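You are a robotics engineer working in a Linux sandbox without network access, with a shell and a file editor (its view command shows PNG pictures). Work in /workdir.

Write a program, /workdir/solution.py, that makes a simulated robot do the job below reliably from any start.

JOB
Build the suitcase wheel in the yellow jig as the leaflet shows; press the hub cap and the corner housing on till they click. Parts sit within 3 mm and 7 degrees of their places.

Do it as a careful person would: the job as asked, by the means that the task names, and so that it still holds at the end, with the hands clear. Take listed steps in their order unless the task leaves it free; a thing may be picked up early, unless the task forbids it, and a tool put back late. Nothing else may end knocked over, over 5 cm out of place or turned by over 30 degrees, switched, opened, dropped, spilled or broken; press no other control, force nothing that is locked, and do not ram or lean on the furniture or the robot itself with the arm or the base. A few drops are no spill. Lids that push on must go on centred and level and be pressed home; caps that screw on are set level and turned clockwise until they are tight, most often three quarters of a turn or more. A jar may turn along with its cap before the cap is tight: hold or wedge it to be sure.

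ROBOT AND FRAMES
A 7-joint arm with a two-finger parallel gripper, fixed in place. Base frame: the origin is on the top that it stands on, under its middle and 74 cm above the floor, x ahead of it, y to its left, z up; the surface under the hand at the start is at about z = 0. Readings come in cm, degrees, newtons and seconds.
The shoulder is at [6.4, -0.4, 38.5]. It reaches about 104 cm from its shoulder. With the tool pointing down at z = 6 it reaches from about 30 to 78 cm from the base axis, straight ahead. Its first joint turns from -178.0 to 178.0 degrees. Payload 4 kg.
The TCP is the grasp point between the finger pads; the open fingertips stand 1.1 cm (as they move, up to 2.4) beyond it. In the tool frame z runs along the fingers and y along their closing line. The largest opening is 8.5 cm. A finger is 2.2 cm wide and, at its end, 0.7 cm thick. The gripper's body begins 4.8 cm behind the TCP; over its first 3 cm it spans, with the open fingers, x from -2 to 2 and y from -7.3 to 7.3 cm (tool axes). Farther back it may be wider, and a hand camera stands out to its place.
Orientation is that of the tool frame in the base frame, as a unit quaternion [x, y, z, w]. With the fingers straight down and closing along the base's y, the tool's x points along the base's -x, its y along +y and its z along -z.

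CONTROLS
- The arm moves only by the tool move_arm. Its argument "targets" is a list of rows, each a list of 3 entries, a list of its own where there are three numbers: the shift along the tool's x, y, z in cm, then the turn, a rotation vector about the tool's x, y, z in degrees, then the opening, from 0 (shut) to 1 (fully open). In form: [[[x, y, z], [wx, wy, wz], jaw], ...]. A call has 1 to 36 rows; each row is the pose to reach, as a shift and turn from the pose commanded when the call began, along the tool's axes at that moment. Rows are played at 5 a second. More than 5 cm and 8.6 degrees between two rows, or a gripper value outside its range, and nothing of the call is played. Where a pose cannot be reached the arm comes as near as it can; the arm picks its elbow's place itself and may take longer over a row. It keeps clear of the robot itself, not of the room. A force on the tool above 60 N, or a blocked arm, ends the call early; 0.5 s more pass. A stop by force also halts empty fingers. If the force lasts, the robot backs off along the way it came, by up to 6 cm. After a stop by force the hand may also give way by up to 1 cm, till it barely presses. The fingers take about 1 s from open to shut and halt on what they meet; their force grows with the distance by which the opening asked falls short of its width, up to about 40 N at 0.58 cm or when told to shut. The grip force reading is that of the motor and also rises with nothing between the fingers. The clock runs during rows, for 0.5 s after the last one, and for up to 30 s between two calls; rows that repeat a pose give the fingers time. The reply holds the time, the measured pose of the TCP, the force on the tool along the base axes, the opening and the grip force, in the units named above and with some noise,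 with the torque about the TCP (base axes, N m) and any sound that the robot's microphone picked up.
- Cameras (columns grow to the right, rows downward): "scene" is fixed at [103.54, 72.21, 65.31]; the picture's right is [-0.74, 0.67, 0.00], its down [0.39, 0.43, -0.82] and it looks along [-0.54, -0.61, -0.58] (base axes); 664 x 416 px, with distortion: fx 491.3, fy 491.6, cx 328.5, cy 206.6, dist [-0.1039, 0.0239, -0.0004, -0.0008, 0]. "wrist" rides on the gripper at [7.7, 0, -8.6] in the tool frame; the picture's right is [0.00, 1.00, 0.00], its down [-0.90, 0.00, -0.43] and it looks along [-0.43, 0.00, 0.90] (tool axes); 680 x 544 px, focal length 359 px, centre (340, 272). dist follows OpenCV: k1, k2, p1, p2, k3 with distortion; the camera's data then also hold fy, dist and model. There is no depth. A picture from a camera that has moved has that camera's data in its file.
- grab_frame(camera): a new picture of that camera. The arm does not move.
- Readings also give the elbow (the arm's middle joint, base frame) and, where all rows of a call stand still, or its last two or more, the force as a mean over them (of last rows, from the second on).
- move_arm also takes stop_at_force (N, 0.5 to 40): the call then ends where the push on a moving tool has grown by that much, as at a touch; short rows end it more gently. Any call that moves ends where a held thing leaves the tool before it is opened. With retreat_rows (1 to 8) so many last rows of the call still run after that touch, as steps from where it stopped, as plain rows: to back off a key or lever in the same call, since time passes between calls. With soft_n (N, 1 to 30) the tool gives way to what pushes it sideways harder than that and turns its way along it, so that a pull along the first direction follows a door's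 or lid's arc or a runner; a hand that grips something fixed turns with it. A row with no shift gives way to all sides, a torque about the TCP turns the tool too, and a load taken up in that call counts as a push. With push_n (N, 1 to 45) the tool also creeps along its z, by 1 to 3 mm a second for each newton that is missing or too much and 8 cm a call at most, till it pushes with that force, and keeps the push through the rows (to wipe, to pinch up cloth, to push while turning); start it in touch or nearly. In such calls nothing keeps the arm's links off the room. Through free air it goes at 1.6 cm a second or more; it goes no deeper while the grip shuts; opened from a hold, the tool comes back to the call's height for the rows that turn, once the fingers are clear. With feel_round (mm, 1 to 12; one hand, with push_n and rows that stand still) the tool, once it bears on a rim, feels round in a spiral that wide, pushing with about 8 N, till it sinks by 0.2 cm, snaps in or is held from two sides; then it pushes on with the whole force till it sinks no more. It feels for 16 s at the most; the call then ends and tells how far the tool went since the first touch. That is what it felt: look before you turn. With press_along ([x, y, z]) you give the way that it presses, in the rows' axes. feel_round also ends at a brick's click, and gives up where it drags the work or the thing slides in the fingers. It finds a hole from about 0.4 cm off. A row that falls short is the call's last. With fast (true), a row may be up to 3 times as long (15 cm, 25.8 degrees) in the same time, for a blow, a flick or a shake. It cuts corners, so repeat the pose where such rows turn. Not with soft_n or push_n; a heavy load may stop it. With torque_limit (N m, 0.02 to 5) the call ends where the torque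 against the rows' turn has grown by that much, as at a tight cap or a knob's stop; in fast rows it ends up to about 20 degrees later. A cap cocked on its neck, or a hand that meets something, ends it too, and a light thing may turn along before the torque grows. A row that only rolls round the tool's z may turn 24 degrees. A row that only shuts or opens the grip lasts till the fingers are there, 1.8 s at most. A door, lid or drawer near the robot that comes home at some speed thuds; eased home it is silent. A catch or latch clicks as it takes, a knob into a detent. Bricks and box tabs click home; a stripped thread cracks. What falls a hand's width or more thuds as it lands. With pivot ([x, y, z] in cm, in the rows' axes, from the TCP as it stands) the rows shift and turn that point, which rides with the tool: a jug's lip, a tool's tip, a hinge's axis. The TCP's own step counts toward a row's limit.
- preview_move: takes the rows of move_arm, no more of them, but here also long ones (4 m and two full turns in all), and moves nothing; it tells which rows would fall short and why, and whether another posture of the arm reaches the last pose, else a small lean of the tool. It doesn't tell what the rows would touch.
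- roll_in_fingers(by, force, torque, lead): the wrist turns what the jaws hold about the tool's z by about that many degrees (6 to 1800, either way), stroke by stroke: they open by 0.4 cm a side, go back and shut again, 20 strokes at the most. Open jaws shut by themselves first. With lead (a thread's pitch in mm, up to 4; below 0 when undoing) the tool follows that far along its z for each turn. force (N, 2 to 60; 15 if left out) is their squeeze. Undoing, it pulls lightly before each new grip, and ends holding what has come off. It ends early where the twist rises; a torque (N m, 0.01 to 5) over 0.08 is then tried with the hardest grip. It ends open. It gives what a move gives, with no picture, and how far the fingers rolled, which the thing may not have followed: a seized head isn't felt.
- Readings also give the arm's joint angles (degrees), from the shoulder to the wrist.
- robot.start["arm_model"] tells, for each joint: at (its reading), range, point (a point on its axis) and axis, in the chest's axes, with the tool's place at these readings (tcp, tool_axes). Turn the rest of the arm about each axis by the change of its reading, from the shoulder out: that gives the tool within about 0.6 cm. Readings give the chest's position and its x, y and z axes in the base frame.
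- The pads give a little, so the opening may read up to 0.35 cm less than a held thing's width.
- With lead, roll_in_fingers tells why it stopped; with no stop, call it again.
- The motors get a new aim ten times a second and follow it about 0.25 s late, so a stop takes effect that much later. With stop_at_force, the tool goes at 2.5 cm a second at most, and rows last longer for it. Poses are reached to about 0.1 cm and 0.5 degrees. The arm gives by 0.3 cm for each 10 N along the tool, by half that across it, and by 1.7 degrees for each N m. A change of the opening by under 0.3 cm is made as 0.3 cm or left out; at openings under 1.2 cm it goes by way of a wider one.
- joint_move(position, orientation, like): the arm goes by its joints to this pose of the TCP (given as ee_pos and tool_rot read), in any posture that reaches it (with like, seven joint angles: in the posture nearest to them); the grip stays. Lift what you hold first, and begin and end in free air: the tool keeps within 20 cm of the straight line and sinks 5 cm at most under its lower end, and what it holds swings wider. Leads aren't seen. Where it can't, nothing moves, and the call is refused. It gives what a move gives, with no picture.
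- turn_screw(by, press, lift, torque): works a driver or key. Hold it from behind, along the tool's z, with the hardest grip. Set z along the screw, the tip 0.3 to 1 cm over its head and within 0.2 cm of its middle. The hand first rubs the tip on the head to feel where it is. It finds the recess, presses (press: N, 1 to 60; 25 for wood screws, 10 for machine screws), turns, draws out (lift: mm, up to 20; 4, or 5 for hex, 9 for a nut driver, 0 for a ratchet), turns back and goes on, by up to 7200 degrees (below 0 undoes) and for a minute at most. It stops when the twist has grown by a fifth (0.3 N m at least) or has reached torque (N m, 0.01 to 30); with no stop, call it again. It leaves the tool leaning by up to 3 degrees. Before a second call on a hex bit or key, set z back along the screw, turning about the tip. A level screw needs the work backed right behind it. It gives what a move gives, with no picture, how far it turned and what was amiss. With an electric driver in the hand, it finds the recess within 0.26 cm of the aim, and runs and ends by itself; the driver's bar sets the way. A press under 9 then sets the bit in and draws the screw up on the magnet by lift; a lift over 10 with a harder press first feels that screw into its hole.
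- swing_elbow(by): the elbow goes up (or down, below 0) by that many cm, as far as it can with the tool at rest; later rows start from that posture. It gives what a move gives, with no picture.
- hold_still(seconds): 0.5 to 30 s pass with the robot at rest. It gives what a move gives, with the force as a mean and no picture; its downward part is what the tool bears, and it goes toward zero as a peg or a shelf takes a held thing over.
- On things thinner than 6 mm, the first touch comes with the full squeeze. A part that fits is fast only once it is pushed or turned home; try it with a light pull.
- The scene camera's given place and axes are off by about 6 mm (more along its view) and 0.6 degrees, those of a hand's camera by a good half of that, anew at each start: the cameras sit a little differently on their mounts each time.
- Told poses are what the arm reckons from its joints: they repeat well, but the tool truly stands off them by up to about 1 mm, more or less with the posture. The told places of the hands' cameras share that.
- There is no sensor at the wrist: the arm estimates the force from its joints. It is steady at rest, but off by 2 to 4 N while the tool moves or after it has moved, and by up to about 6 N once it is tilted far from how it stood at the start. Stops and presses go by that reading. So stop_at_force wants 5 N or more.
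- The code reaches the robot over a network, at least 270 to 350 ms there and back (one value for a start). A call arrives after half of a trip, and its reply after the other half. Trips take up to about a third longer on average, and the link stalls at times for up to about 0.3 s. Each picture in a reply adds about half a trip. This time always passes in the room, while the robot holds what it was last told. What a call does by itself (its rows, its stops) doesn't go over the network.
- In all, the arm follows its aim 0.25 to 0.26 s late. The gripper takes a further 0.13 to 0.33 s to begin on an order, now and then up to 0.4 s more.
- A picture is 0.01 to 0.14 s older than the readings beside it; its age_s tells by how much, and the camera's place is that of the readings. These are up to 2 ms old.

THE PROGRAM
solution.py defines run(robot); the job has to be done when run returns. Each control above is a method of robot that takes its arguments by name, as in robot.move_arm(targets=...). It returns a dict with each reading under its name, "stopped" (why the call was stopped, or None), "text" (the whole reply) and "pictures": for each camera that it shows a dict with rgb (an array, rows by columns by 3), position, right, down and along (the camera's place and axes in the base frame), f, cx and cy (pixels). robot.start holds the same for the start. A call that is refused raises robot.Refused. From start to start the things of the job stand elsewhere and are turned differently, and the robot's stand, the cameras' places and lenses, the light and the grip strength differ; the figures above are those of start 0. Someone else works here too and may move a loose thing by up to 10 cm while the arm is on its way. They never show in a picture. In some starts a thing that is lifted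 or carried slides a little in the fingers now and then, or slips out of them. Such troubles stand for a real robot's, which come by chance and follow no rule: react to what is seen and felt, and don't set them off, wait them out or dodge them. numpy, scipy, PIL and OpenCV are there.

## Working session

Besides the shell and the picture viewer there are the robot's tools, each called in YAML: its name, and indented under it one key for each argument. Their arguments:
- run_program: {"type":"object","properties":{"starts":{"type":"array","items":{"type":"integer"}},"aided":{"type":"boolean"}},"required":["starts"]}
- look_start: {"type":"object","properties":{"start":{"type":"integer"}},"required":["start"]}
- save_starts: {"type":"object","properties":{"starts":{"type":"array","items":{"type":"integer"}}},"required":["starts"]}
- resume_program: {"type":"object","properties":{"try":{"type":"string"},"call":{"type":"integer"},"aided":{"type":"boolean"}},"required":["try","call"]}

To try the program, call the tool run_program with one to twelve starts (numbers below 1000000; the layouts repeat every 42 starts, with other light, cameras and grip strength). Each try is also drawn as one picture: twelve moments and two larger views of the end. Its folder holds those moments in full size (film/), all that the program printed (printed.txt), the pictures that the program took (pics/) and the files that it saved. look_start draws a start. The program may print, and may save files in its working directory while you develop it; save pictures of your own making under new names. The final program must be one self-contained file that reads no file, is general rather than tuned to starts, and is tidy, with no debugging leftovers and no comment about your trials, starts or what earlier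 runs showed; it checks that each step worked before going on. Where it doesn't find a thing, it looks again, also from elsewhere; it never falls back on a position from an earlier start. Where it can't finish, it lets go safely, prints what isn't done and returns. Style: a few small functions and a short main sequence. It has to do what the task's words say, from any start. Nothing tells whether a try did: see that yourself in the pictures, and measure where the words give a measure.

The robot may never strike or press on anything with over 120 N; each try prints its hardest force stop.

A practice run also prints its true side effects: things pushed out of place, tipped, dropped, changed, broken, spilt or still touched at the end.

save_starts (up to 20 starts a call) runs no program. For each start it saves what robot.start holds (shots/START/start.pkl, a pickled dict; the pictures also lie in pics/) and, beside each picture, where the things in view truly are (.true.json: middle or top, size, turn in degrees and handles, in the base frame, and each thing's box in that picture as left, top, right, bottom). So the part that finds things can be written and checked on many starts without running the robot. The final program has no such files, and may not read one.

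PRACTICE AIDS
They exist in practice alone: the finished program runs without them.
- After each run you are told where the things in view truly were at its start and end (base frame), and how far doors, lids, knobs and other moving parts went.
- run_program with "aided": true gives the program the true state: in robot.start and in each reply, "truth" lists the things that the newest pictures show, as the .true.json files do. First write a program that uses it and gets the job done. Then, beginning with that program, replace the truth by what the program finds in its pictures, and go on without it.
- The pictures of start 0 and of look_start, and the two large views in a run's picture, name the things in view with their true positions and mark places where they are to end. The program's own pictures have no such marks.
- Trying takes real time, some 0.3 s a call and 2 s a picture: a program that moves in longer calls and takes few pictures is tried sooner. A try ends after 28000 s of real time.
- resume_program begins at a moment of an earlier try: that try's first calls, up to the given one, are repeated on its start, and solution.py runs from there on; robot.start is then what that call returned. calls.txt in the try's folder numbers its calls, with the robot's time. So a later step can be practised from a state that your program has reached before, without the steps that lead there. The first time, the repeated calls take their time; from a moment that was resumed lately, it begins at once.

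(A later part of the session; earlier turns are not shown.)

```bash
            unseen = [(place, match) for place, match in known if share(free, picture, place, part.points) < 0.99
                      and all(norm((place - other)[:2, 3]) > 1.5 for other, _ in seen)]
            known[:] = ranked(seen + unseen)
            if part is FORK and seen:
                self.board = [(BOARD, raised(known[0][0], -FORK.height))]
            free &= ~picture.cover([(part.shapes, place) for place, _ in seen] + self.board * (part is FORK), 4)

    def strays(self, picture, part, near):
        """The patches of the part's colour that no known thing explains, the nearest first."""
        colour = part.patch[0]
        known = [(other, self.jig @ pose(*other.seat)) for other in self.mounted]
        known += [(other, place) for other, found in self.loose.items() for place, _ in found]
        alike = [(other.shapes, place) for other, place in known if colour in (other.patch[0], other.mark[0], "steel")]
        free = ~picture.cover(alike + [([LABEL], self.jig)] + self.surroundings() + picture.screens, 4)
        if colour == "steel":
            free &= ~edge_mask(picture, [(JIG, self.jig)] + self.board, 3)
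        return sorted(suspects(picture, part, free, self.jig[2, 3] + 1), key=lambda entry: norm(entry[1] - near[:2]))
''')
sub('src/c_vision.py','''def search(''','''def ranked(fits):
    return sorted(fits, key=lambda pair: -pair[1])


def search(''')
E
cat > src/f_plan.py <<'E'


# ---------------------------------------------------------------- planning


@dataclass
class Grip:
    """The tool's pose in a part's frame; a part that is not upright is to be put down again, turned like rest."""
    tool: np.ndarray
    width: float
    rest: np.ndarray = None


def opening(width):
    return max(width + 1.6, 2.6)


def hover(tool):
    """Where the hand looks at a part before it goes in for it."""
    return backed(tool, max(5.0, 11 - tool[2, 3]))


def clearance(tool, gap, obstacles):
    """How near the hand comes to any of these points."""
    points = apply(inv(tool), obstacles[norm(obstacles - tool[:3, 3], axis=1) < 36])
    near = points[norm(points, axis=1) < 14]
    gaps = [shape.distance(near) for shape in fingers(gap)] + [shape.distance(points) for shape in WRIST]
    return np.concatenate(gaps + [[9]]).min()


@cache
def hand_points(width):
    """Points all over the hand, shut on this width and opened round it."""
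    return skeleton([shape for gap in (width, opening(width)) for shape in pads(gap) + fingers(gap)[4:]] + WRIST)


def headroom(part, place, tool, width):
    """How much deeper the hand, at tool in the part's frame, could go before it meets what the part lies on."""
    lowest = [(points @ matrix[2, :3]).min() + matrix[2, 3]
              for points, matrix in ((hand_points(width), place @ tool), (part.points, place))]
    return (lowest[0] - lowest[1]) / -(place @ tool)[2, 2]


def way_in(tool):
    return [backed(tool, by) for by in (0, 1.5, 3.5, 6)] + [raised(hover(tool), by) for by in (4, 0)]


def way_down(tool):
    return [raised(tool, by) for by in (0, 1.5, 3.5, 6, 9)]


def roomiest(options, gap, obstacles, room):
    """Of these (cost, tool poses, choice) options, the cheapest whose poses the hand takes with room to spare."""
    top = np.inf, None
    for cost, way, choice in sorted(options, key=lambda option: option[0]):
        if cost < top[0] and reachable(way[0]) and reachable(way[-1]):
            least = min(clearance(tool, gap, obstacles) for tool in way)
            cost += 10 * max(0, room - least) + 20 * max(0, 0.2 - least)
            if least > -0.1 and cost < top[0]:
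                top = cost, choice
    if top[1] is None:
        raise Trouble("the hand has no room to get there")
    return top[1]


def viewpoint(bench, spot, distance, aside=0.0):
    """A tool pose from which the camera sees the spot above the fingers."""
    tools = [(abs(slant - 10) / 10 + abs(twist) / 40, camera_pose(spot, distance, twist, slant) @ pose(-distance / 8, aside))
             for slant in range(-30, 61, 10) for twist in range(-90, 91, 45)]
    return roomiest([(cost, [tool], tool) for cost, tool in tools], FULL_GAP, bench.obstacles(), 2)


def grip_pose(part, turn, tilt):
    """The tool in the part's frame, with the lowest corner of the pads at the foot of the part's band."""
    x, y, direction = part.grip or (0, 0, 0)
    low, high = part.band
    slope = np.tan(np.radians(abs(tilt))) + 1e-6
    corner = max(0.3, min(1.1 * np.hypot(1, slope) - (high - low) * slope, 0.4 * (high - low) / slope))
    side = 1 if tilt >= 0 else -1
    return (pose(x, y, low, rz=direction + turn) @ pose(-side * corner) @ FLIP @ pose(ry=tilt)
            @ pose(side * 1.1, 0, -fingertip(part.width)))


def mounting_grips(part, place):
    """The grips, each with its cost, in which a part that is about upright can go into the jig."""
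    for turn, tilt in product(range(0, 360, 180 if part.grip else 10), range(-25, 46, 5)):
        tool = grip_pose(part, turn, tilt)
        short = max(0.0, -0.1 - headroom(part, place, tool, part.width))
        if short < 0.8:
            yield (abs(tilt) + slope_of(place @ tool)) / 10 + 8 * short, Grip(backed(tool, short), part.width)


def turning_grips(part, place):
    """The grips, each with its cost, in which a part can be taken as it lies and be put down nearer to upright."""
    for (handle, width), turn, swing in product(part.handles, range(0, 360, 180 if part.grip else 10), range(0, 360, 10)):
        tool = handle @ pose(rz=turn) @ backed(pose(ry=swing), fingertip(width))
        if slope_of(place @ tool) > 62:
            continue
        for rank, rest in enumerate(part.rests):
            rest = rest if part.grip else rest @ pose(rz=-turn)
            if slope_of(rest @ tool) < 62:
                depth = min(1.1, headroom(part, place, tool, width), headroom(part, rest, tool, width)) - 0.1
                grip = Grip(backed(tool, -depth), width, rest)
                if depth > -0.1 and clearance(grip.tool, width + 0.4, part.points) > 0:
                    yield 20 * rank + (slope_of(place @ tool) / 35) ** 2 + (slope_of(rest @ tool) / 35) ** 2 - 2 * depth, grip


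def plan_grip(bench, part, place):
    grips = mounting_grips(part, place) if lean_of(place) < 35 else turning_grips(part, place)
    options = [(cost + (polar(place @ grip.tool)[5] / 50) ** 2, way_in(place @ grip.tool), grip) for cost, grip in grips]
    gap = opening(options[0][2].width if options else part.width)
    return roomiest(options, gap, np.vstack([bench.obstacles(), apply(place, part.points)]), 0.7)


def plan_rest(bench, part, arm, rest):
    """The tool pose in which to put the held part down, turned like rest, on a clear spot beside the jig."""
    obstacles = bench.obstacles()
    spots = apply(bench.jig, [(x, y, 0) for x in range(-12, 25, 3) for y in (-15, -12, 12, 15)])
    spot = max(spots, key=lambda spot: min(norm((obstacles - spot)[:, :2], axis=1).min(), 10)
               - (norm(spot[:2] - SHOULDER[:2]) - 47) ** 2 / 60)
    tools = [resting(part, pose(rz=turn) @ rest, spot) @ inv(arm.held) for turn in range(0, 360, 15)]
    return roomiest([((polar(tool)[5] / 50) ** 2, way_down(tool) + way_in(tool), tool) for tool in tools],
                    opening(arm.holding), obstacles, 1.5)


def shortfall(part):
    """The lower bearing sinks into its wheel, where the fingers cannot follow it."""
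    return WHEEL_TOP + 0.15 - part.seat[2] if part is LOWER_BEARING else 0


def plan_seat(bench, part, held):
    """The part's pose in the jig; a round part is turned so that the fingers fit in beside it."""
    options = []
    for turn in [0] if part.grip else range(0, 360, 5):
        seat = pose(*part.seat, rz=turn)
        across = abs(wrap(2 * yaw_of(seat @ inv(held)))) / 2
        tool = bench.jig @ raised(seat, shortfall(part)) @ inv(held)
        options.append((across / 10 + (polar(tool)[5] / 70) ** 2, way_down(tool), seat))
    points = np.vstack([apply(place, skeleton(shapes)) for shapes, place in bench.fixed()])
    local = apply(inv(bench.jig), points)
    beside = (norm(local[:, :2], axis=1) > 1.2) & (local[:, 2] > part.seat[2] + part.band[0] + shortfall(part) + 0.1)
    return roomiest(options, part.width + 0.6, points[beside], 0.3)


def travel(arm, bench, target):
    """Go up, across and down to a pose, high enough to pass over everything."""
    obstacles = np.vstack([apply(place, skeleton(shapes)) for shapes, place in bench.surroundings()])
    for height in (14.5, 20, 26, 33):
        up, over = (raised(place, max(0.0, height - place[2, 3])) for place in (arm.aim, target))
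        across = arc(polar(up), polar(over))
        if min(clearance(place, arm.gap, obstacles) for place in across[:-1] or across) > 1.5:
            break
    if not arm.follow(line(arm.aim, up, 3) + across + line(over, target, 3) + [target]):
        raise Trouble(f"the arm was stopped on its way ({arm.reply['stopped']})")
E
sed -i 's/^from functools import cached_property/from functools import cache, cached_property\nfrom itertools import product/' src/a_geom.py
python3 - <<'E'
def sub(f,a,b):
    s=open(f).read(); assert s.count(a)==1,(f,a,s.count(a)); open(f,'w').write(s.replace(a,b))
def between(f,a,b,new):
    s=open(f).read(); i=s.index(a); j=s.index(b,i) if b else len(s); open(f,'w').write(s[:i]+new+s[j:])
f='/workdir/src/g_work.py'
between(f,'def locate(',None,'''def view(arm, bench, spot, distance, aside=0.0):
    travel(arm, bench, viewpoint(bench, spot, distance, aside))
    return arm.look()


def survey_spots(bench):
    """Points to look at that together cover the table round the jig."""
    return [apply(pose(SHOULDER[0], rz=heading(bench.jig[:3, 3]) + turn), (radius, 0, 0))
            for turn in (0, 20, -20) for radius in (45, 70, 24)]


def hunt(arm, bench, part):
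    """The pose of a part that may lie anywhere and any way up: each patch of its colour gets a close look."""
    spots, level, tried = survey_spots(bench), bench.jig[2, 3], []
    near = bench.astray.get(part, spots[0])
    arm.open(FULL_GAP)
    for middle in [(*near[:2], level)] + spots:
        for _, centre, _ in bench.strays(view(arm, bench, middle, 46), part, near)[:4]:
            if all(norm(centre - other) > 2 for other in tried):
                tried.append(centre)
                pictures = [view(arm, bench, (*centre, level + 1), 26, aside) for aside in (-5, 5)]
                outlines = [outline for outline, _, _ in bench.strays(pictures[0], part, centre)[:2]]
                place, match = best(recognise(pictures, part, outline, level) for outline in outlines)
                if match > 0.25:
                    return place
    raise Trouble("it was not found")


def locate(arm, bench, part):
    """Where the part lies; the table is looked over until it turns up."""
    if part not in bench.astray:
        for spot in survey_spots(bench):
            if bench.places(part):
                return bench.places(part)[0][0]
            bench.notice(view(arm, bench, spot, 46))
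    place = hunt(arm, bench, part)
    bench.astray[part] = place[:3, 3]
    return place


# ---------------------------------------------------------------- taking a part and putting it down


def measure(picture, part, place, slack):
    """The true pose of a part that lies near place."""
    guess = search(picture, part.shapes, [place], slack)
    return refine([picture], part.shapes, guess, (0.3, 0.3, 0.3, 0.4, 0.4, 3 * bool(part.grip)))


def track(arm, picture, part):
    """Measure the part's pose in the hand anew: it may have slid down between the pads, or moved freely."""
    picture.screens = [(pads(arm.gap), picture.tool)]
    place = picture.tool @ arm.held
    pivot = inv(place) @ pose(*apply(picture.tool, (0, 0, fingertip(arm.gap) - 0.3)), rz=yaw_of(picture.tool))
    tight, loose = (0.015, 0.015, 0.1, 0.2, 0.4, 0.2), (0.15, 0.02, 0.15, 0.3, 3, 0.3)
    guesses = [(raised(place, -slide), tight, 0.03 * bool(slide)) for slide in (0, 0.25, 0.5, 0.8, 1.1, 1.5, -0.25, -0.5)]
    swung = [place @ pivot @ pose(0, 0, -slide, ry=turn) @ inv(pivot) for slide in (0, 0.5) for turn in range(-24, 25, 4)]
    guesses += [(guess, loose, 0.08) for guess in (place, search(picture, part.shapes, swung, 0.5))]
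    fits = [(refine([picture], part.shapes, guess, spread, pivot), doubt) for guess, spread, doubt in guesses]
    arm.held, match = best((inv(picture.tool) @ place, match - doubt) for (place, match), doubt in fits)
    return match


def confirm(picture, part, place, slack):
    """The part's exact place, if it still lies where it was seen."""
    exact, match = measure(picture, part, place, slack)
    if match < 0.35 or lean_of(place) < 10 and marked(picture, part, exact) < 0.5:
        raise Trouble("it is no longer where it was seen")
    return exact


def approach(arm, bench, part):
    """Bring the open fingers round the part; returns its place and the grip."""
    place = locate(arm, bench, part)
    bench.forget(place)
    grip = plan_grip(bench, part, place)
    arm.open(opening(grip.width))
    travel(arm, bench, hover(place @ grip.tool))
    picture = arm.look()
    if part not in bench.astray:
        bench.notice(picture)
    place = confirm(picture, part, place, 1)
    bench.forget(place)
    grip = plan_grip(bench, part, place)
    near = raised(place @ grip.tool, 0.6)
    if norm(coordinates(inv(arm.aim) @ near)[3:]) > 20:
        travel(arm, bench, hover(near))
    if not arm.follow(line(arm.aim, hover(near), 3) + line(hover(near), near, 0.5), stop_at_force=8):
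        raise Trouble("the hand met something on its way down")
    return confirm(arm.look(), part, place, 0.4), grip


def take(arm, bench, part):
    """Pick the part up and return the grip. For the flat parts the fingertips feel for the table."""
    place, grip = approach(arm, bench, part)
    tool, feel = place @ grip.tool, part.band[0] == 0 and grip.rest is None
    start, end = raised(tool, 0.45), raised(tool, -0.7 * feel)
    if not arm.follow([start] * 2 + line(start, end, 0.12), stop_at_force=6):
        _log("TOUCH", part.name, "tilt %.0f" % slope_of(tool), (arm.tool - tool)[:3, 3], arm.force)
        arm.move(raised(tool, (arm.tool - tool)[2, 3] + 0.1))
    arm.open(0)
    bench.astray[part] = place[:3, 3]
    if abs(arm.gap - grip.width + 0.1) > 0.3:
        raise Trouble("the fingers missed it")
    arm.holding, arm.held = grip.width, inv(raised(tool, (arm.tool - tool)[2, 3])) @ place
    track(arm, arm.look(), part)
    arm.move(raised(arm.aim, 2), step=0.5)
    return grip


def set_down(arm, bench, part, rest):
    """Put the held part on the table, turned like rest."""
    target = plan_rest(bench, part, arm, rest)
    travel(arm, bench, raised(target, 2))
    arm.follow(line(arm.aim, raised(target, -1), 0.15), stop_at_force=6)
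    arm.move(raised(arm.tool, 0.08))
    _log("SET DOWN", part.name, (arm.tool - target)[:3, 3], "up", rest[2, :3], "slope %.0f" % slope_of(target))
    bench.astray[part] = (arm.tool @ arm.held)[:3, 3]
    arm.open(opening(arm.holding))
    arm.move(hover(arm.aim), step=1)


def fetch(arm, bench, part):
    """Take the part so that it can be mounted; one that has toppled is first turned upright on the table."""
    for _ in range(5):
        rest = take(arm, bench, part).rest
        if rest is None:
            return
        set_down(arm, bench, part, rest)
    raise Trouble("it does not come upright")


# ---------------------------------------------------------------- mounting a part


def sight_jig(bench, picture, carried):
    picture.screens = picture.screens + carried + bench.stack()
    jig, match = refine([picture], JIG, bench.jig, (0.2, 0.2, 0.2, 0.3, 0.3, 0.3), reaches=(7, 5, 3, 2, 2))
    if match > 0.4:
        bench.jig = jig


def short_of(bench, part, seat, distance):
    """The part's pose at this distance from its seat, on the side from which it is put on."""
    return bench.jig @ pose(*np.multiply(part.side, distance)) @ seat


def offset_of(bench, part, place):
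    return (inv(bench.jig) @ place)[:3, 3] - part.seat


def line_up(arm, bench, part, seat):
    """Bring the held part in front of its seat, looking at both."""
    for _ in range(5):
        picture = arm.look()
        if track(arm, picture, part) < 0.2:
            raise Trouble("it has shifted in the fingers")
        picture.screens = [(fingers(arm.gap), picture.tool)]
        sight_jig(bench, picture, [(part.shapes, picture.tool @ arm.held)])
        target = short_of(bench, part, seat, part.stroke + 0.7) @ inv(arm.held)
        error = coordinates(inv(arm.tool) @ target)
        if norm(error[:3]) < 0.3 and norm(error[3:]) < 1.5:
            break
        arm.move(target, step=1.5)


def thread(arm, bench, part, seat):
    """Feed the part on as far as it goes lightly, and return how far it is from its seat.

    Where it butts against the tip, it is tried again a little aside."""
    across = np.eye(3)[np.equal(part.side, 0)]
    for aside in (0, 0), (0, 0), (0.13, 0), (-0.13, 0), (0, 0.13), (0, -0.13), (0.25, 0), (-0.25, 0):
        line_up(arm, bench, part, seat)
        start, end = (short_of(bench, part, pose(*aside @ across) @ seat, distance) @ inv(arm.held)
                      for distance in (part.stroke + 0.5, shortfall(part) - 0.5))
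        arm.follow([start] * 2 + line(start, end, 0.2), stop_at_force=7)
        _log("ENDED AT", part.name, offset_of(bench, part, arm.tool @ arm.held), "stroke", part.stroke, "aside", aside)
        left = offset_of(bench, part, arm.tool @ arm.held) @ part.side
        if part is PIN or left < part.stroke - 0.2:
            return left
        arm.move(short_of(bench, part, seat, part.stroke + 0.7) @ inv(arm.held))
    raise Trouble("it does not go on")


def mount(arm, bench, part):
    """Put the held part on, push it on if it sits tight, and let go."""
    seat = plan_seat(bench, part, arm.held)
    before = short_of(bench, part, seat, part.stroke + 1.5)
    travel(arm, bench, raised(before, max(0.0, 7.5 + part.height * (part is FORK) - before[2, 3])) @ inv(arm.held))
    arm.clicked = False
    left = thread(arm, bench, part, seat) - shortfall(part)
    if part.clicks or part is not PIN and left > 0.2:
        goal = short_of(bench, part, seat, shortfall(part)) @ inv(arm.held)
        arm.push(goal, -bench.jig[:3, :3] @ part.side, part.clicks)
        _log("PUSHED TO", offset_of(bench, part, arm.tool @ arm.held), arm.clicked)
    arm.open(part.width + 0.9)
    arm.move(raised(arm.aim, 7), step=1.5)


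def press(arm, bench, part):
    """Press the part home with the fingertips, which pass on both sides of the pin."""
    gap = 0 if part.clicks else 0.95
    top = part.shapes[0].high if part is FORK else part.points[:, 2].max()
    tips = np.add(part.seat, (4.1, 0, -0.8) if part is HOUSING else (0, 0, top))
    goal = backed(bench.jig @ pose(*tips, rz=180 * (abs(polar(bench.jig @ FLIP)[5]) > 90)) @ FLIP, fingertip(gap))
    way = -bench.jig[:3, :3] @ part.side
    start = pose(*way * -(part.stroke + 0.8)) @ goal
    travel(arm, bench, raised(start, max(0.0, 11 - start[2, 3])))
    arm.open(gap)
    arm.follow(line(arm.aim, start, 1) + line(start, pose(*way * 0.3) @ goal, 0.25), stop_at_force=7)
    _log("PRESS from", (arm.tool - goal)[:3, 3])
    arm.push(goal, way, part.clicks)
    _log("PRESSED to", (arm.tool - goal)[:3, 3], arm.clicked)
    if gap:
        arm.open(2.2)
    arm.move(pose(*way * -0.7) @ arm.aim)
    arm.move(raised(arm.aim, 7), step=1.5)


def seated(arm, bench, part):
    """Whether the part is seen to sit in its place, and was heard to click if it should."""
    picture, seat = arm.look(), pose(*part.seat)
    sight_jig(bench, picture, [(part.shapes, bench.jig @ seat)])
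    picture.screens = [(fingers(arm.gap), picture.tool)]
    place, match = measure(picture, part, bench.jig @ seat, 0.3)
    _log("RESTS AT", offset_of(bench, part, place), round(match, 2), "lean %.1f" % lean_of(inv(bench.jig) @ place))
    if part is CAP:
        return arm.clicked and marked(picture, part, bench.jig @ seat) > 0.8
    return match > 0.4 and norm(offset_of(bench, part, place)) < 0.36 and (arm.clicked or not part.clicks)


def install(arm, bench, part):
    """Fetch one part, mount it, and press it home if it is not there yet."""
    fetch(arm, bench, part)
    mount(arm, bench, part)
    if shortfall(part) or not seated(arm, bench, part):
        if part is not PIN:
            press(arm, bench, part)
        if not seated(arm, bench, part):
            raise Trouble("it does not sit in its place")
    bench.mounted.append(part)


def recover(arm, bench, part):
    """After a step that did not work: empty the hand, and see that the pin, which stands loose, has not toppled."""
    if arm.holding:
        set_down(arm, bench, part, part.rests[0])
    elif part in bench.astray:
        bench.astray[part] = arm.tool[:3, 3]
    arm.open(max(arm.gap, opening(part.width)))
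    arm.move(raised(arm.aim, max(0.0, 14.5 - arm.aim[2, 3])))
    if bench.mounted == [PIN]:
        travel(arm, bench, viewpoint(bench, apply(bench.jig, (0, 0, 3)), 22))
        if not seated(arm, bench, PIN):
            bench.astray[bench.mounted.pop()] = bench.jig[:3, 3]


def assemble(arm, bench):
    """Mount the parts in the leaflet's order; a step that did not work is begun again."""
    for _ in range(10):
        try:
            for part in STEPS[len(bench.mounted):]:
                install(arm, bench, part)
            return
        except Trouble as trouble:
            print(f"{part.name}: {trouble}")
            _log("TROUBLE", trouble)
            recover(arm, bench, part)
''')
open('/workdir/src/z_main.py','w').write('''

def run(robot):
    arm = Arm(robot)
    arm.unwind()
    bench = find_bench(arm)
    assemble(arm, bench)
''')
f='/workdir/tools/dev_tail.py'
between(f,'def _t(','def _j(','''def _t(r, arm, picture, part):
    old = _STATE.get("held", (None, None))
    old = old[1] if old[0] is part else arm.held
    _STATE["held"] = part, arm.held
    _log("   track", part.name, arm.held[:3, 3], "d", coordinates(arm.held @ inv(old))[3:], arm.held[:3, 3] - old[:3, 3], "m %.2f" % r)
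    _tile(picture, [(part.shapes, picture.tool @ arm.held)], "track %.2f" % r)


def _r(r, pictures, part, outline, level):
    _log("RECOGNISED", part.name, r[0][:3, 3], "up", r[0][2, :3], "low %.2f" % (apply(r[0], part.points)[:, 2].min() - level), "m %.2f" % r[1])
    _STATE.setdefault("rec", []).append(dict(part=part.name, outline=outline, level=level, result=r, truth=_STATE["truth"], pic=_STATE["pic"],
        pictures=[(_pack({"pictures": {"w": p.data}})["pictures"]["w"], p.table, p.tool, p.camera) for p in pictures]))
    _pickle.dump(_STATE["rec"], open("rec.pkl", "wb")) if _STATE["live"] else None
    for picture in pictures:
        _tile(picture, [(part.shapes, r[0])], "recog %.2f" % r[1])


''')
sub(f,'''"polar", polar(place @ r))''','''"lean %.0f" % lean_of(place), "polar", polar(place @ r.tool), "" if r.rest is None else f"-> up {r.rest[2, :3]} slope {slope_of(r.rest @ r.tool):.0f}")''')
sub(f,'_wrap("measure", _m);','_wrap("recognise", _r); _wrap("measure", _m);')
E
cat > tools/x_drop.py <<'E'


# ---- drop experiment: drop each part on its way, then recover it and put it down again
def _drop(robot, arm, bench, part, rng):
    target = raised(bench.jig @ plan_seat(bench, part, arm.held) @ inv(arm.held), 6)
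    up, over = (raised(place, max(0.0, 14.5 - place[2, 3])) for place in (arm.aim, target))
    path = line(arm.aim, up, 3) + arc(polar(up), polar(over))
    k = int(rng.integers(2, len(path) - 1))
    path = path[:k + 2] + [path[:k + 2][-1]] * 2
    rows = [coordinates(inv(arm.aim) @ p) for p in path]
    wide = min(1.0, (part.width + 1.5) / FULL_GAP)
    arm.read(robot.move_arm(targets=[[r[:3].tolist(), r[3:].tolist(), wide if i >= k - 1 else 0.0] for i, r in enumerate(rows)]))
    arm.aim, arm.jaw, arm.holding = path[-1], wide, None
    bench.astray[part] = arm.tool[:3, 3]
    _log("DROPPED", part.name, "row", k, "of", len(path), "at", path[k][:3, 3])


def _run(robot):
    rng = np.random.default_rng(int(abs(robot.start["ee_pos"][0] * 100)) + SEED)
    arm = Arm(robot)
    arm.unwind()
    bench = find_bench(arm)
    for part in ORDER:
        try:
            fetch(arm, bench, part)
            _drop(robot, arm, bench, part, rng)
            place = hunt(arm, bench, part)
            if not RECOVER:
                bench.places(part).append((place, 0.01))
                continue
            fetch(arm, bench, part)
            _log("RECOVERED", part.name)
            set_down(arm, bench, part, part.rests[0])
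            bench.places(part).append((pose(*bench.astray[part]), 0.01))
        except Trouble as t:
            _log("TROUBLE", part.name, t)
            recover(arm, bench, part)
E
(cat tools/x_drop.py; echo 'SEED, RECOVER, ORDER = 1, False, [PIN, HOUSING, FORK, LOWER_BEARING, CAP]') > /tmp/x.py; ./build.sh dev /tmp/x.py; python3 -m pyflakes solution.py 2>/dev/null | head; python3 - <<'E'
exec(open('/workdir/tools/load.py').read())
jig=pose(56,22,0,rz=180); b=Bench(jig,jig@pose(0,22)@pose(rx=-28))
for part,turn in [(PIN,pose(ry=95.7)),(PIN,pose(ry=105)),(GREY_WHEEL,pose(ry=180)),(GREY_WHEEL,pose(ry=90)),(GREY_WHEEL,pose(ry=12)),(CAP,pose(ry=180)),(CAP,pose(ry=90)),(LOWER_BEARING,pose(ry=90)),(LOWER_BEARING,pose(ry=30)),(HOUSING,pose(ry=-90)),(HOUSING,pose(rx=-90)),(HOUSING,pose(ry=90)),(FORK,pose(ry=-11)),(FORK,pose(rx=180)@pose(ry=11)),(FORK,pose(rx=90)),(FORK,pose(rx=-90))]:
    for yaw in (0,70,180):
        place=resting(part,pose(rz=yaw)@turn,(55,38,0)); t=time.time()
        try:
            g=plan_grip(b,part,place); print(part.name,turn[2,:3].round(1),yaw,'slope %.0f'%slope_of(place@g.tool),'twist %.0f'%polar(place@g.tool)[5],None if g.rest is None else (g.rest[2,:3].round(1),round(slope_of(g.rest@g.tool))),'tip',apply(g.tool,(0,0,fingertip(g.width))),'%.1fs'%(time.time()-t))
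        except Trouble as e: print(part.name,turn[2,:3].round(1),yaw,e)
E
```

```text
axle pin [-1.   0.  -0.1] 0 slope 17 twist 140 (array([-1. , -0.2, -0.1]), 15) tip [0.03 0.01 2.21] 0.3s
axle pin [-1.   0.  -0.1] 70 slope 4 twist 32 (array([-1. ,  0. , -0.1]), 5) tip [ 0.44 -0.    2.28] 0.3s
axle pin [-1.   0.  -0.1] 180 slope 46 twist -39 (array([0., 0., 1.]), 50) tip [0.02 0.   2.18] 0.3s
axle pin [-1.   0.  -0.3] 0 slope 20 twist 137 (array([-0.9, -0.3, -0.1]), 15) tip [0.02 0.01 3.21] 0.4s
axle pin [-1.   0.  -0.3] 70 slope 5 twist 32 (array([-1. ,  0. , -0.1]), 5) tip [ 0.46 -0.    2.28] 0.3s
axle pin [-1.   0.  -0.3] 180 slope 55 twist -39 (array([0., 0., 1.]), 50) tip [0.07 0.   3.14] 0.3s
lower wheel [-0.  0. -1.] 0 slope 40 twist 2 (array([ 0.8, -0.6,  0. ]), 50) tip [-0.08  0.07  0.77] 0.5s
lower wheel [-0.  0. -1.] 70 slope 40 twist 2 (array([0.9, 0.5, 0. ]), 50) tip [-0.09 -0.05  0.77] 0.5s
lower wheel [-0.  0. -1.] 180 slope 40 twist 2 (array([-0.8,  0.6,  0. ]), 50) tip [ 0.08 -0.07  0.77] 0.5s
lower wheel [-1.  0.  0.] 0 slope 28 twist 139 (array([-0.9, -0.3,  0. ]), 20) tip [0.88 0.32 0.99] 0.2s
lower wheel [-1.  0.  0.] 70 slope 48 twist -137 (array([-0.9,  0.5,  0. ]), 40) tip [ 0.27 -0.16  0.91] 0.3s
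lower wheel [-1.  0.  0.] 180 slope 51 twist -34 (array([0., 0., 1.]), 40) tip [0.1  0.02 0.53] 0.3s
lower wheel [-0.2  0.   1. ] 0 slope 12 twist 2 None tip [0.   0.   0.25] 0.1s
lower wheel [-0.2  0.   1. ] 70 slope 12 twist 2 None tip [ 0.   -0.    0.25] 0.1s
lower wheel [-0.2  0.   1. ] 180 slope 12 twist 2 None tip [-0.   -0.    0.25] 0.1s
hub cap [-0.  0. -1.] 0 slope 50 twist 2 (array([ 0.8, -0.6,  0. ]), 40) tip [-0.    0.    0.45] 0.4s
hub cap [-0.  0. -1.] 70 slope 50 twist 2 (array([0.9, 0.5, 0. ]), 40) tip [-0.   -0.    0.45] 0.4s
hub cap [-0.  0. -1.] 180 slope 50 twist 2 (array([-0.8,  0.6,  0. ]), 40) tip [ 0.   -0.    0.45] 0.4s
hub cap [-1.  0.  0.] 0 slope 31 twist 139 (array([-1. , -0.2,  0. ]), 30) tip [0.32 0.06 0.64] 0.1s
hub cap [-1.  0.  0.] 70 slope 0 twist 32 (array([-1.,  0.,  0.]), 0) tip [ 0.98 -0.    0.45] 0.1s
hub cap [-1.  0.  0.] 180 slope 51 twist -34 (array([0., 0., 1.]), 40) tip [-0.06 -0.01  0.53] 0.1s
lower bearing [-1.  0.  0.] 0 slope 31 twist 139 (array([-1. , -0.2,  0. ]), 30) tip [0.17 0.03 0.4 ] 0.1s
lower bearing [-1.  0.  0.] 70 slope 0 twist 32 (array([-1.,  0.,  0.]), 0) tip [ 0.83 -0.    0.3 ] 0.1s
lower bearing [-1.  0.  0.] 180 slope 0 twist -38 (array([-1.,  0.,  0.]), 0) tip [0.83 0.   0.3 ] 0.1s
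lower bearing [-0.5  0.   0.9] 0 slope 17 twist -19 None tip [0.16 0.06 0.28] 0.1s
lower bearing [-0.5  0.   0.9] 70 slope 17 twist 13 None tip [ 0.16 -0.06  0.28] 0.1s
lower bearing [-0.5  0.   0.9] 180 slope 25 twist -19 None tip [0.04 0.02 0.1 ] 0.1s
corner housing [1. 0. 0.] 0 slope 40 twist -38 (array([0., 0., 1.]), 50) tip [ 0.53  0.   -0.23] 0.1s
corner housing [1. 0. 0.] 70 slope 40 twist 33 (array([0., 0., 1.]), 50) tip [ 0.53  0.   -0.23] 0.1s
corner housing [1. 0. 0.] 180 slope 0 twist -38 (array([1., 0., 0.]), 0) tip [ 0.1  0.  -0. ] 0.1s
corner housing [ 0. -1.  0.] 0 slope 0 twist -39 (array([ 0., -1.,  0.]), 0) tip [ 0.8  1.  -0. ] 0.0s
corner housing [ 0. -1.  0.] 70 slope 0 twist 32 (array([ 0., -1.,  0.]), 0) tip [ 0.8  1.  -0. ] 0.0s
corner housing [ 0. -1.  0.] 180 slope 50 twist -38 (array([1., 0., 0.]), 40) tip [ 0.53  0.23 -0.  ] 0.0s
corner housing [-1.  0.  0.] 0 slope 50 twist 53 (array([ 0., -1.,  0.]), 40) tip [ 1.44  0.77 -0.  ] 0.0s
corner housing [-1.  0.  0.] 70 the hand has no room to get there
corner housing [-1.  0.  0.] 180 slope 50 twist -39 (array([0., 0., 1.]), 40) tip [ 1.44  0.   -0.77] 0.0s
wheel fork [0.2 0.  1. ] 0 slope 11 twist -25 None tip [ 0.3   0.07 -0.5 ] 0.0s
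wheel fork [0.2 0.  1. ] 70 slope 11 twist 48 None tip [ 0.3   0.07 -0.5 ] 0.0s
wheel fork [0.2 0.  1. ] 180 slope 11 twist -23 None tip [ 0.3   0.07 -0.5 ] 0.0s
wheel fork [ 0.2  0.  -1. ] 0 slope 41 twist -31 (array([0., 1., 0.]), 50) tip [5.2  0.49 0.6 ] 0.3s
wheel fork [ 0.2  0.  -1. ] 70 slope 51 twist 25 (array([ 0., -1.,  0.]), 40) tip [5.2  1.35 0.29] 0.3s
wheel fork [ 0.2  0.  -1. ] 180 slope 51 twist -44 (array([ 0., -1.,  0.]), 40) tip [5.2  1.35 0.29] 0.4s
wheel fork [0. 1. 0.] 0 slope 40 twist -35 (array([0.2, 0. , 1. ]), 51) tip [ 5.2   0.56 -0.37] 0.4s
wheel fork [0. 1. 0.] 70 slope 0 twist 31 (array([0., 1., 0.]), 0) tip [5.2 0.  0. ] 0.4s
wheel fork [0. 1. 0.] 180 slope 61 twist -22 (array([0.2, 0. , 1. ]), 46) tip [ 5.17  0.98 -0.03] 0.4s
wheel fork [ 0. -1.  0.] 0 slope 0 twist -36 (array([ 0., -1.,  0.]), 0) tip [ 5.2  2.  -0. ] 0.4s
wheel fork [ 0. -1.  0.] 70 slope 40 twist 30 (array([0.2, 0. , 1. ]), 51) tip [ 5.2   1.35 -0.29] 0.3s
wheel fork [ 0. -1.  0.] 180 slope 40 twist -38 (array([0.2, 0. , 1. ]), 51) tip [ 5.2   1.35 -0.29] 0.3s
```

```bash
cd /workdir; ls; cat build.sh; wc -l src/*.py tools/*.py
```

```text
build.sh
lib0.py
pics
runs
shots
solution.py
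src
start0
tools
view
#!/bin/bash
cd /workdir; cat src/[a-z]_*.py > solution.py
if [ -n "$1" ]; then cat tools/dev_tail.py >> solution.py; fi
if [ -n "$2" ]; then cat "$2" >> solution.py; fi
   145 src/a_geom.py
   110 src/b_models.py
   195 src/c_vision.py
   143 src/d_arm.py
   168 src/e_find.py
   154 src/f_plan.py
   301 src/g_work.py
     7 src/z_main.py
    18 tools/brief.py
    26 tools/col.py
   160 tools/dev_tail.py
    20 tools/draw.py
    38 tools/ev_find.py
    30 tools/leaf.py
    12 tools/load.py
    17 tools/m1.py
    42 tools/m2.py
    30 tools/m3.py
    95 tools/meas.py
    95 tools/measl.py
    15 tools/mont.py
    30 tools/replay.py
    22 tools/show.py
    17 tools/tab.py
    56 tools/tri.py
    37 tools/x_drop.py
  1983 total
```

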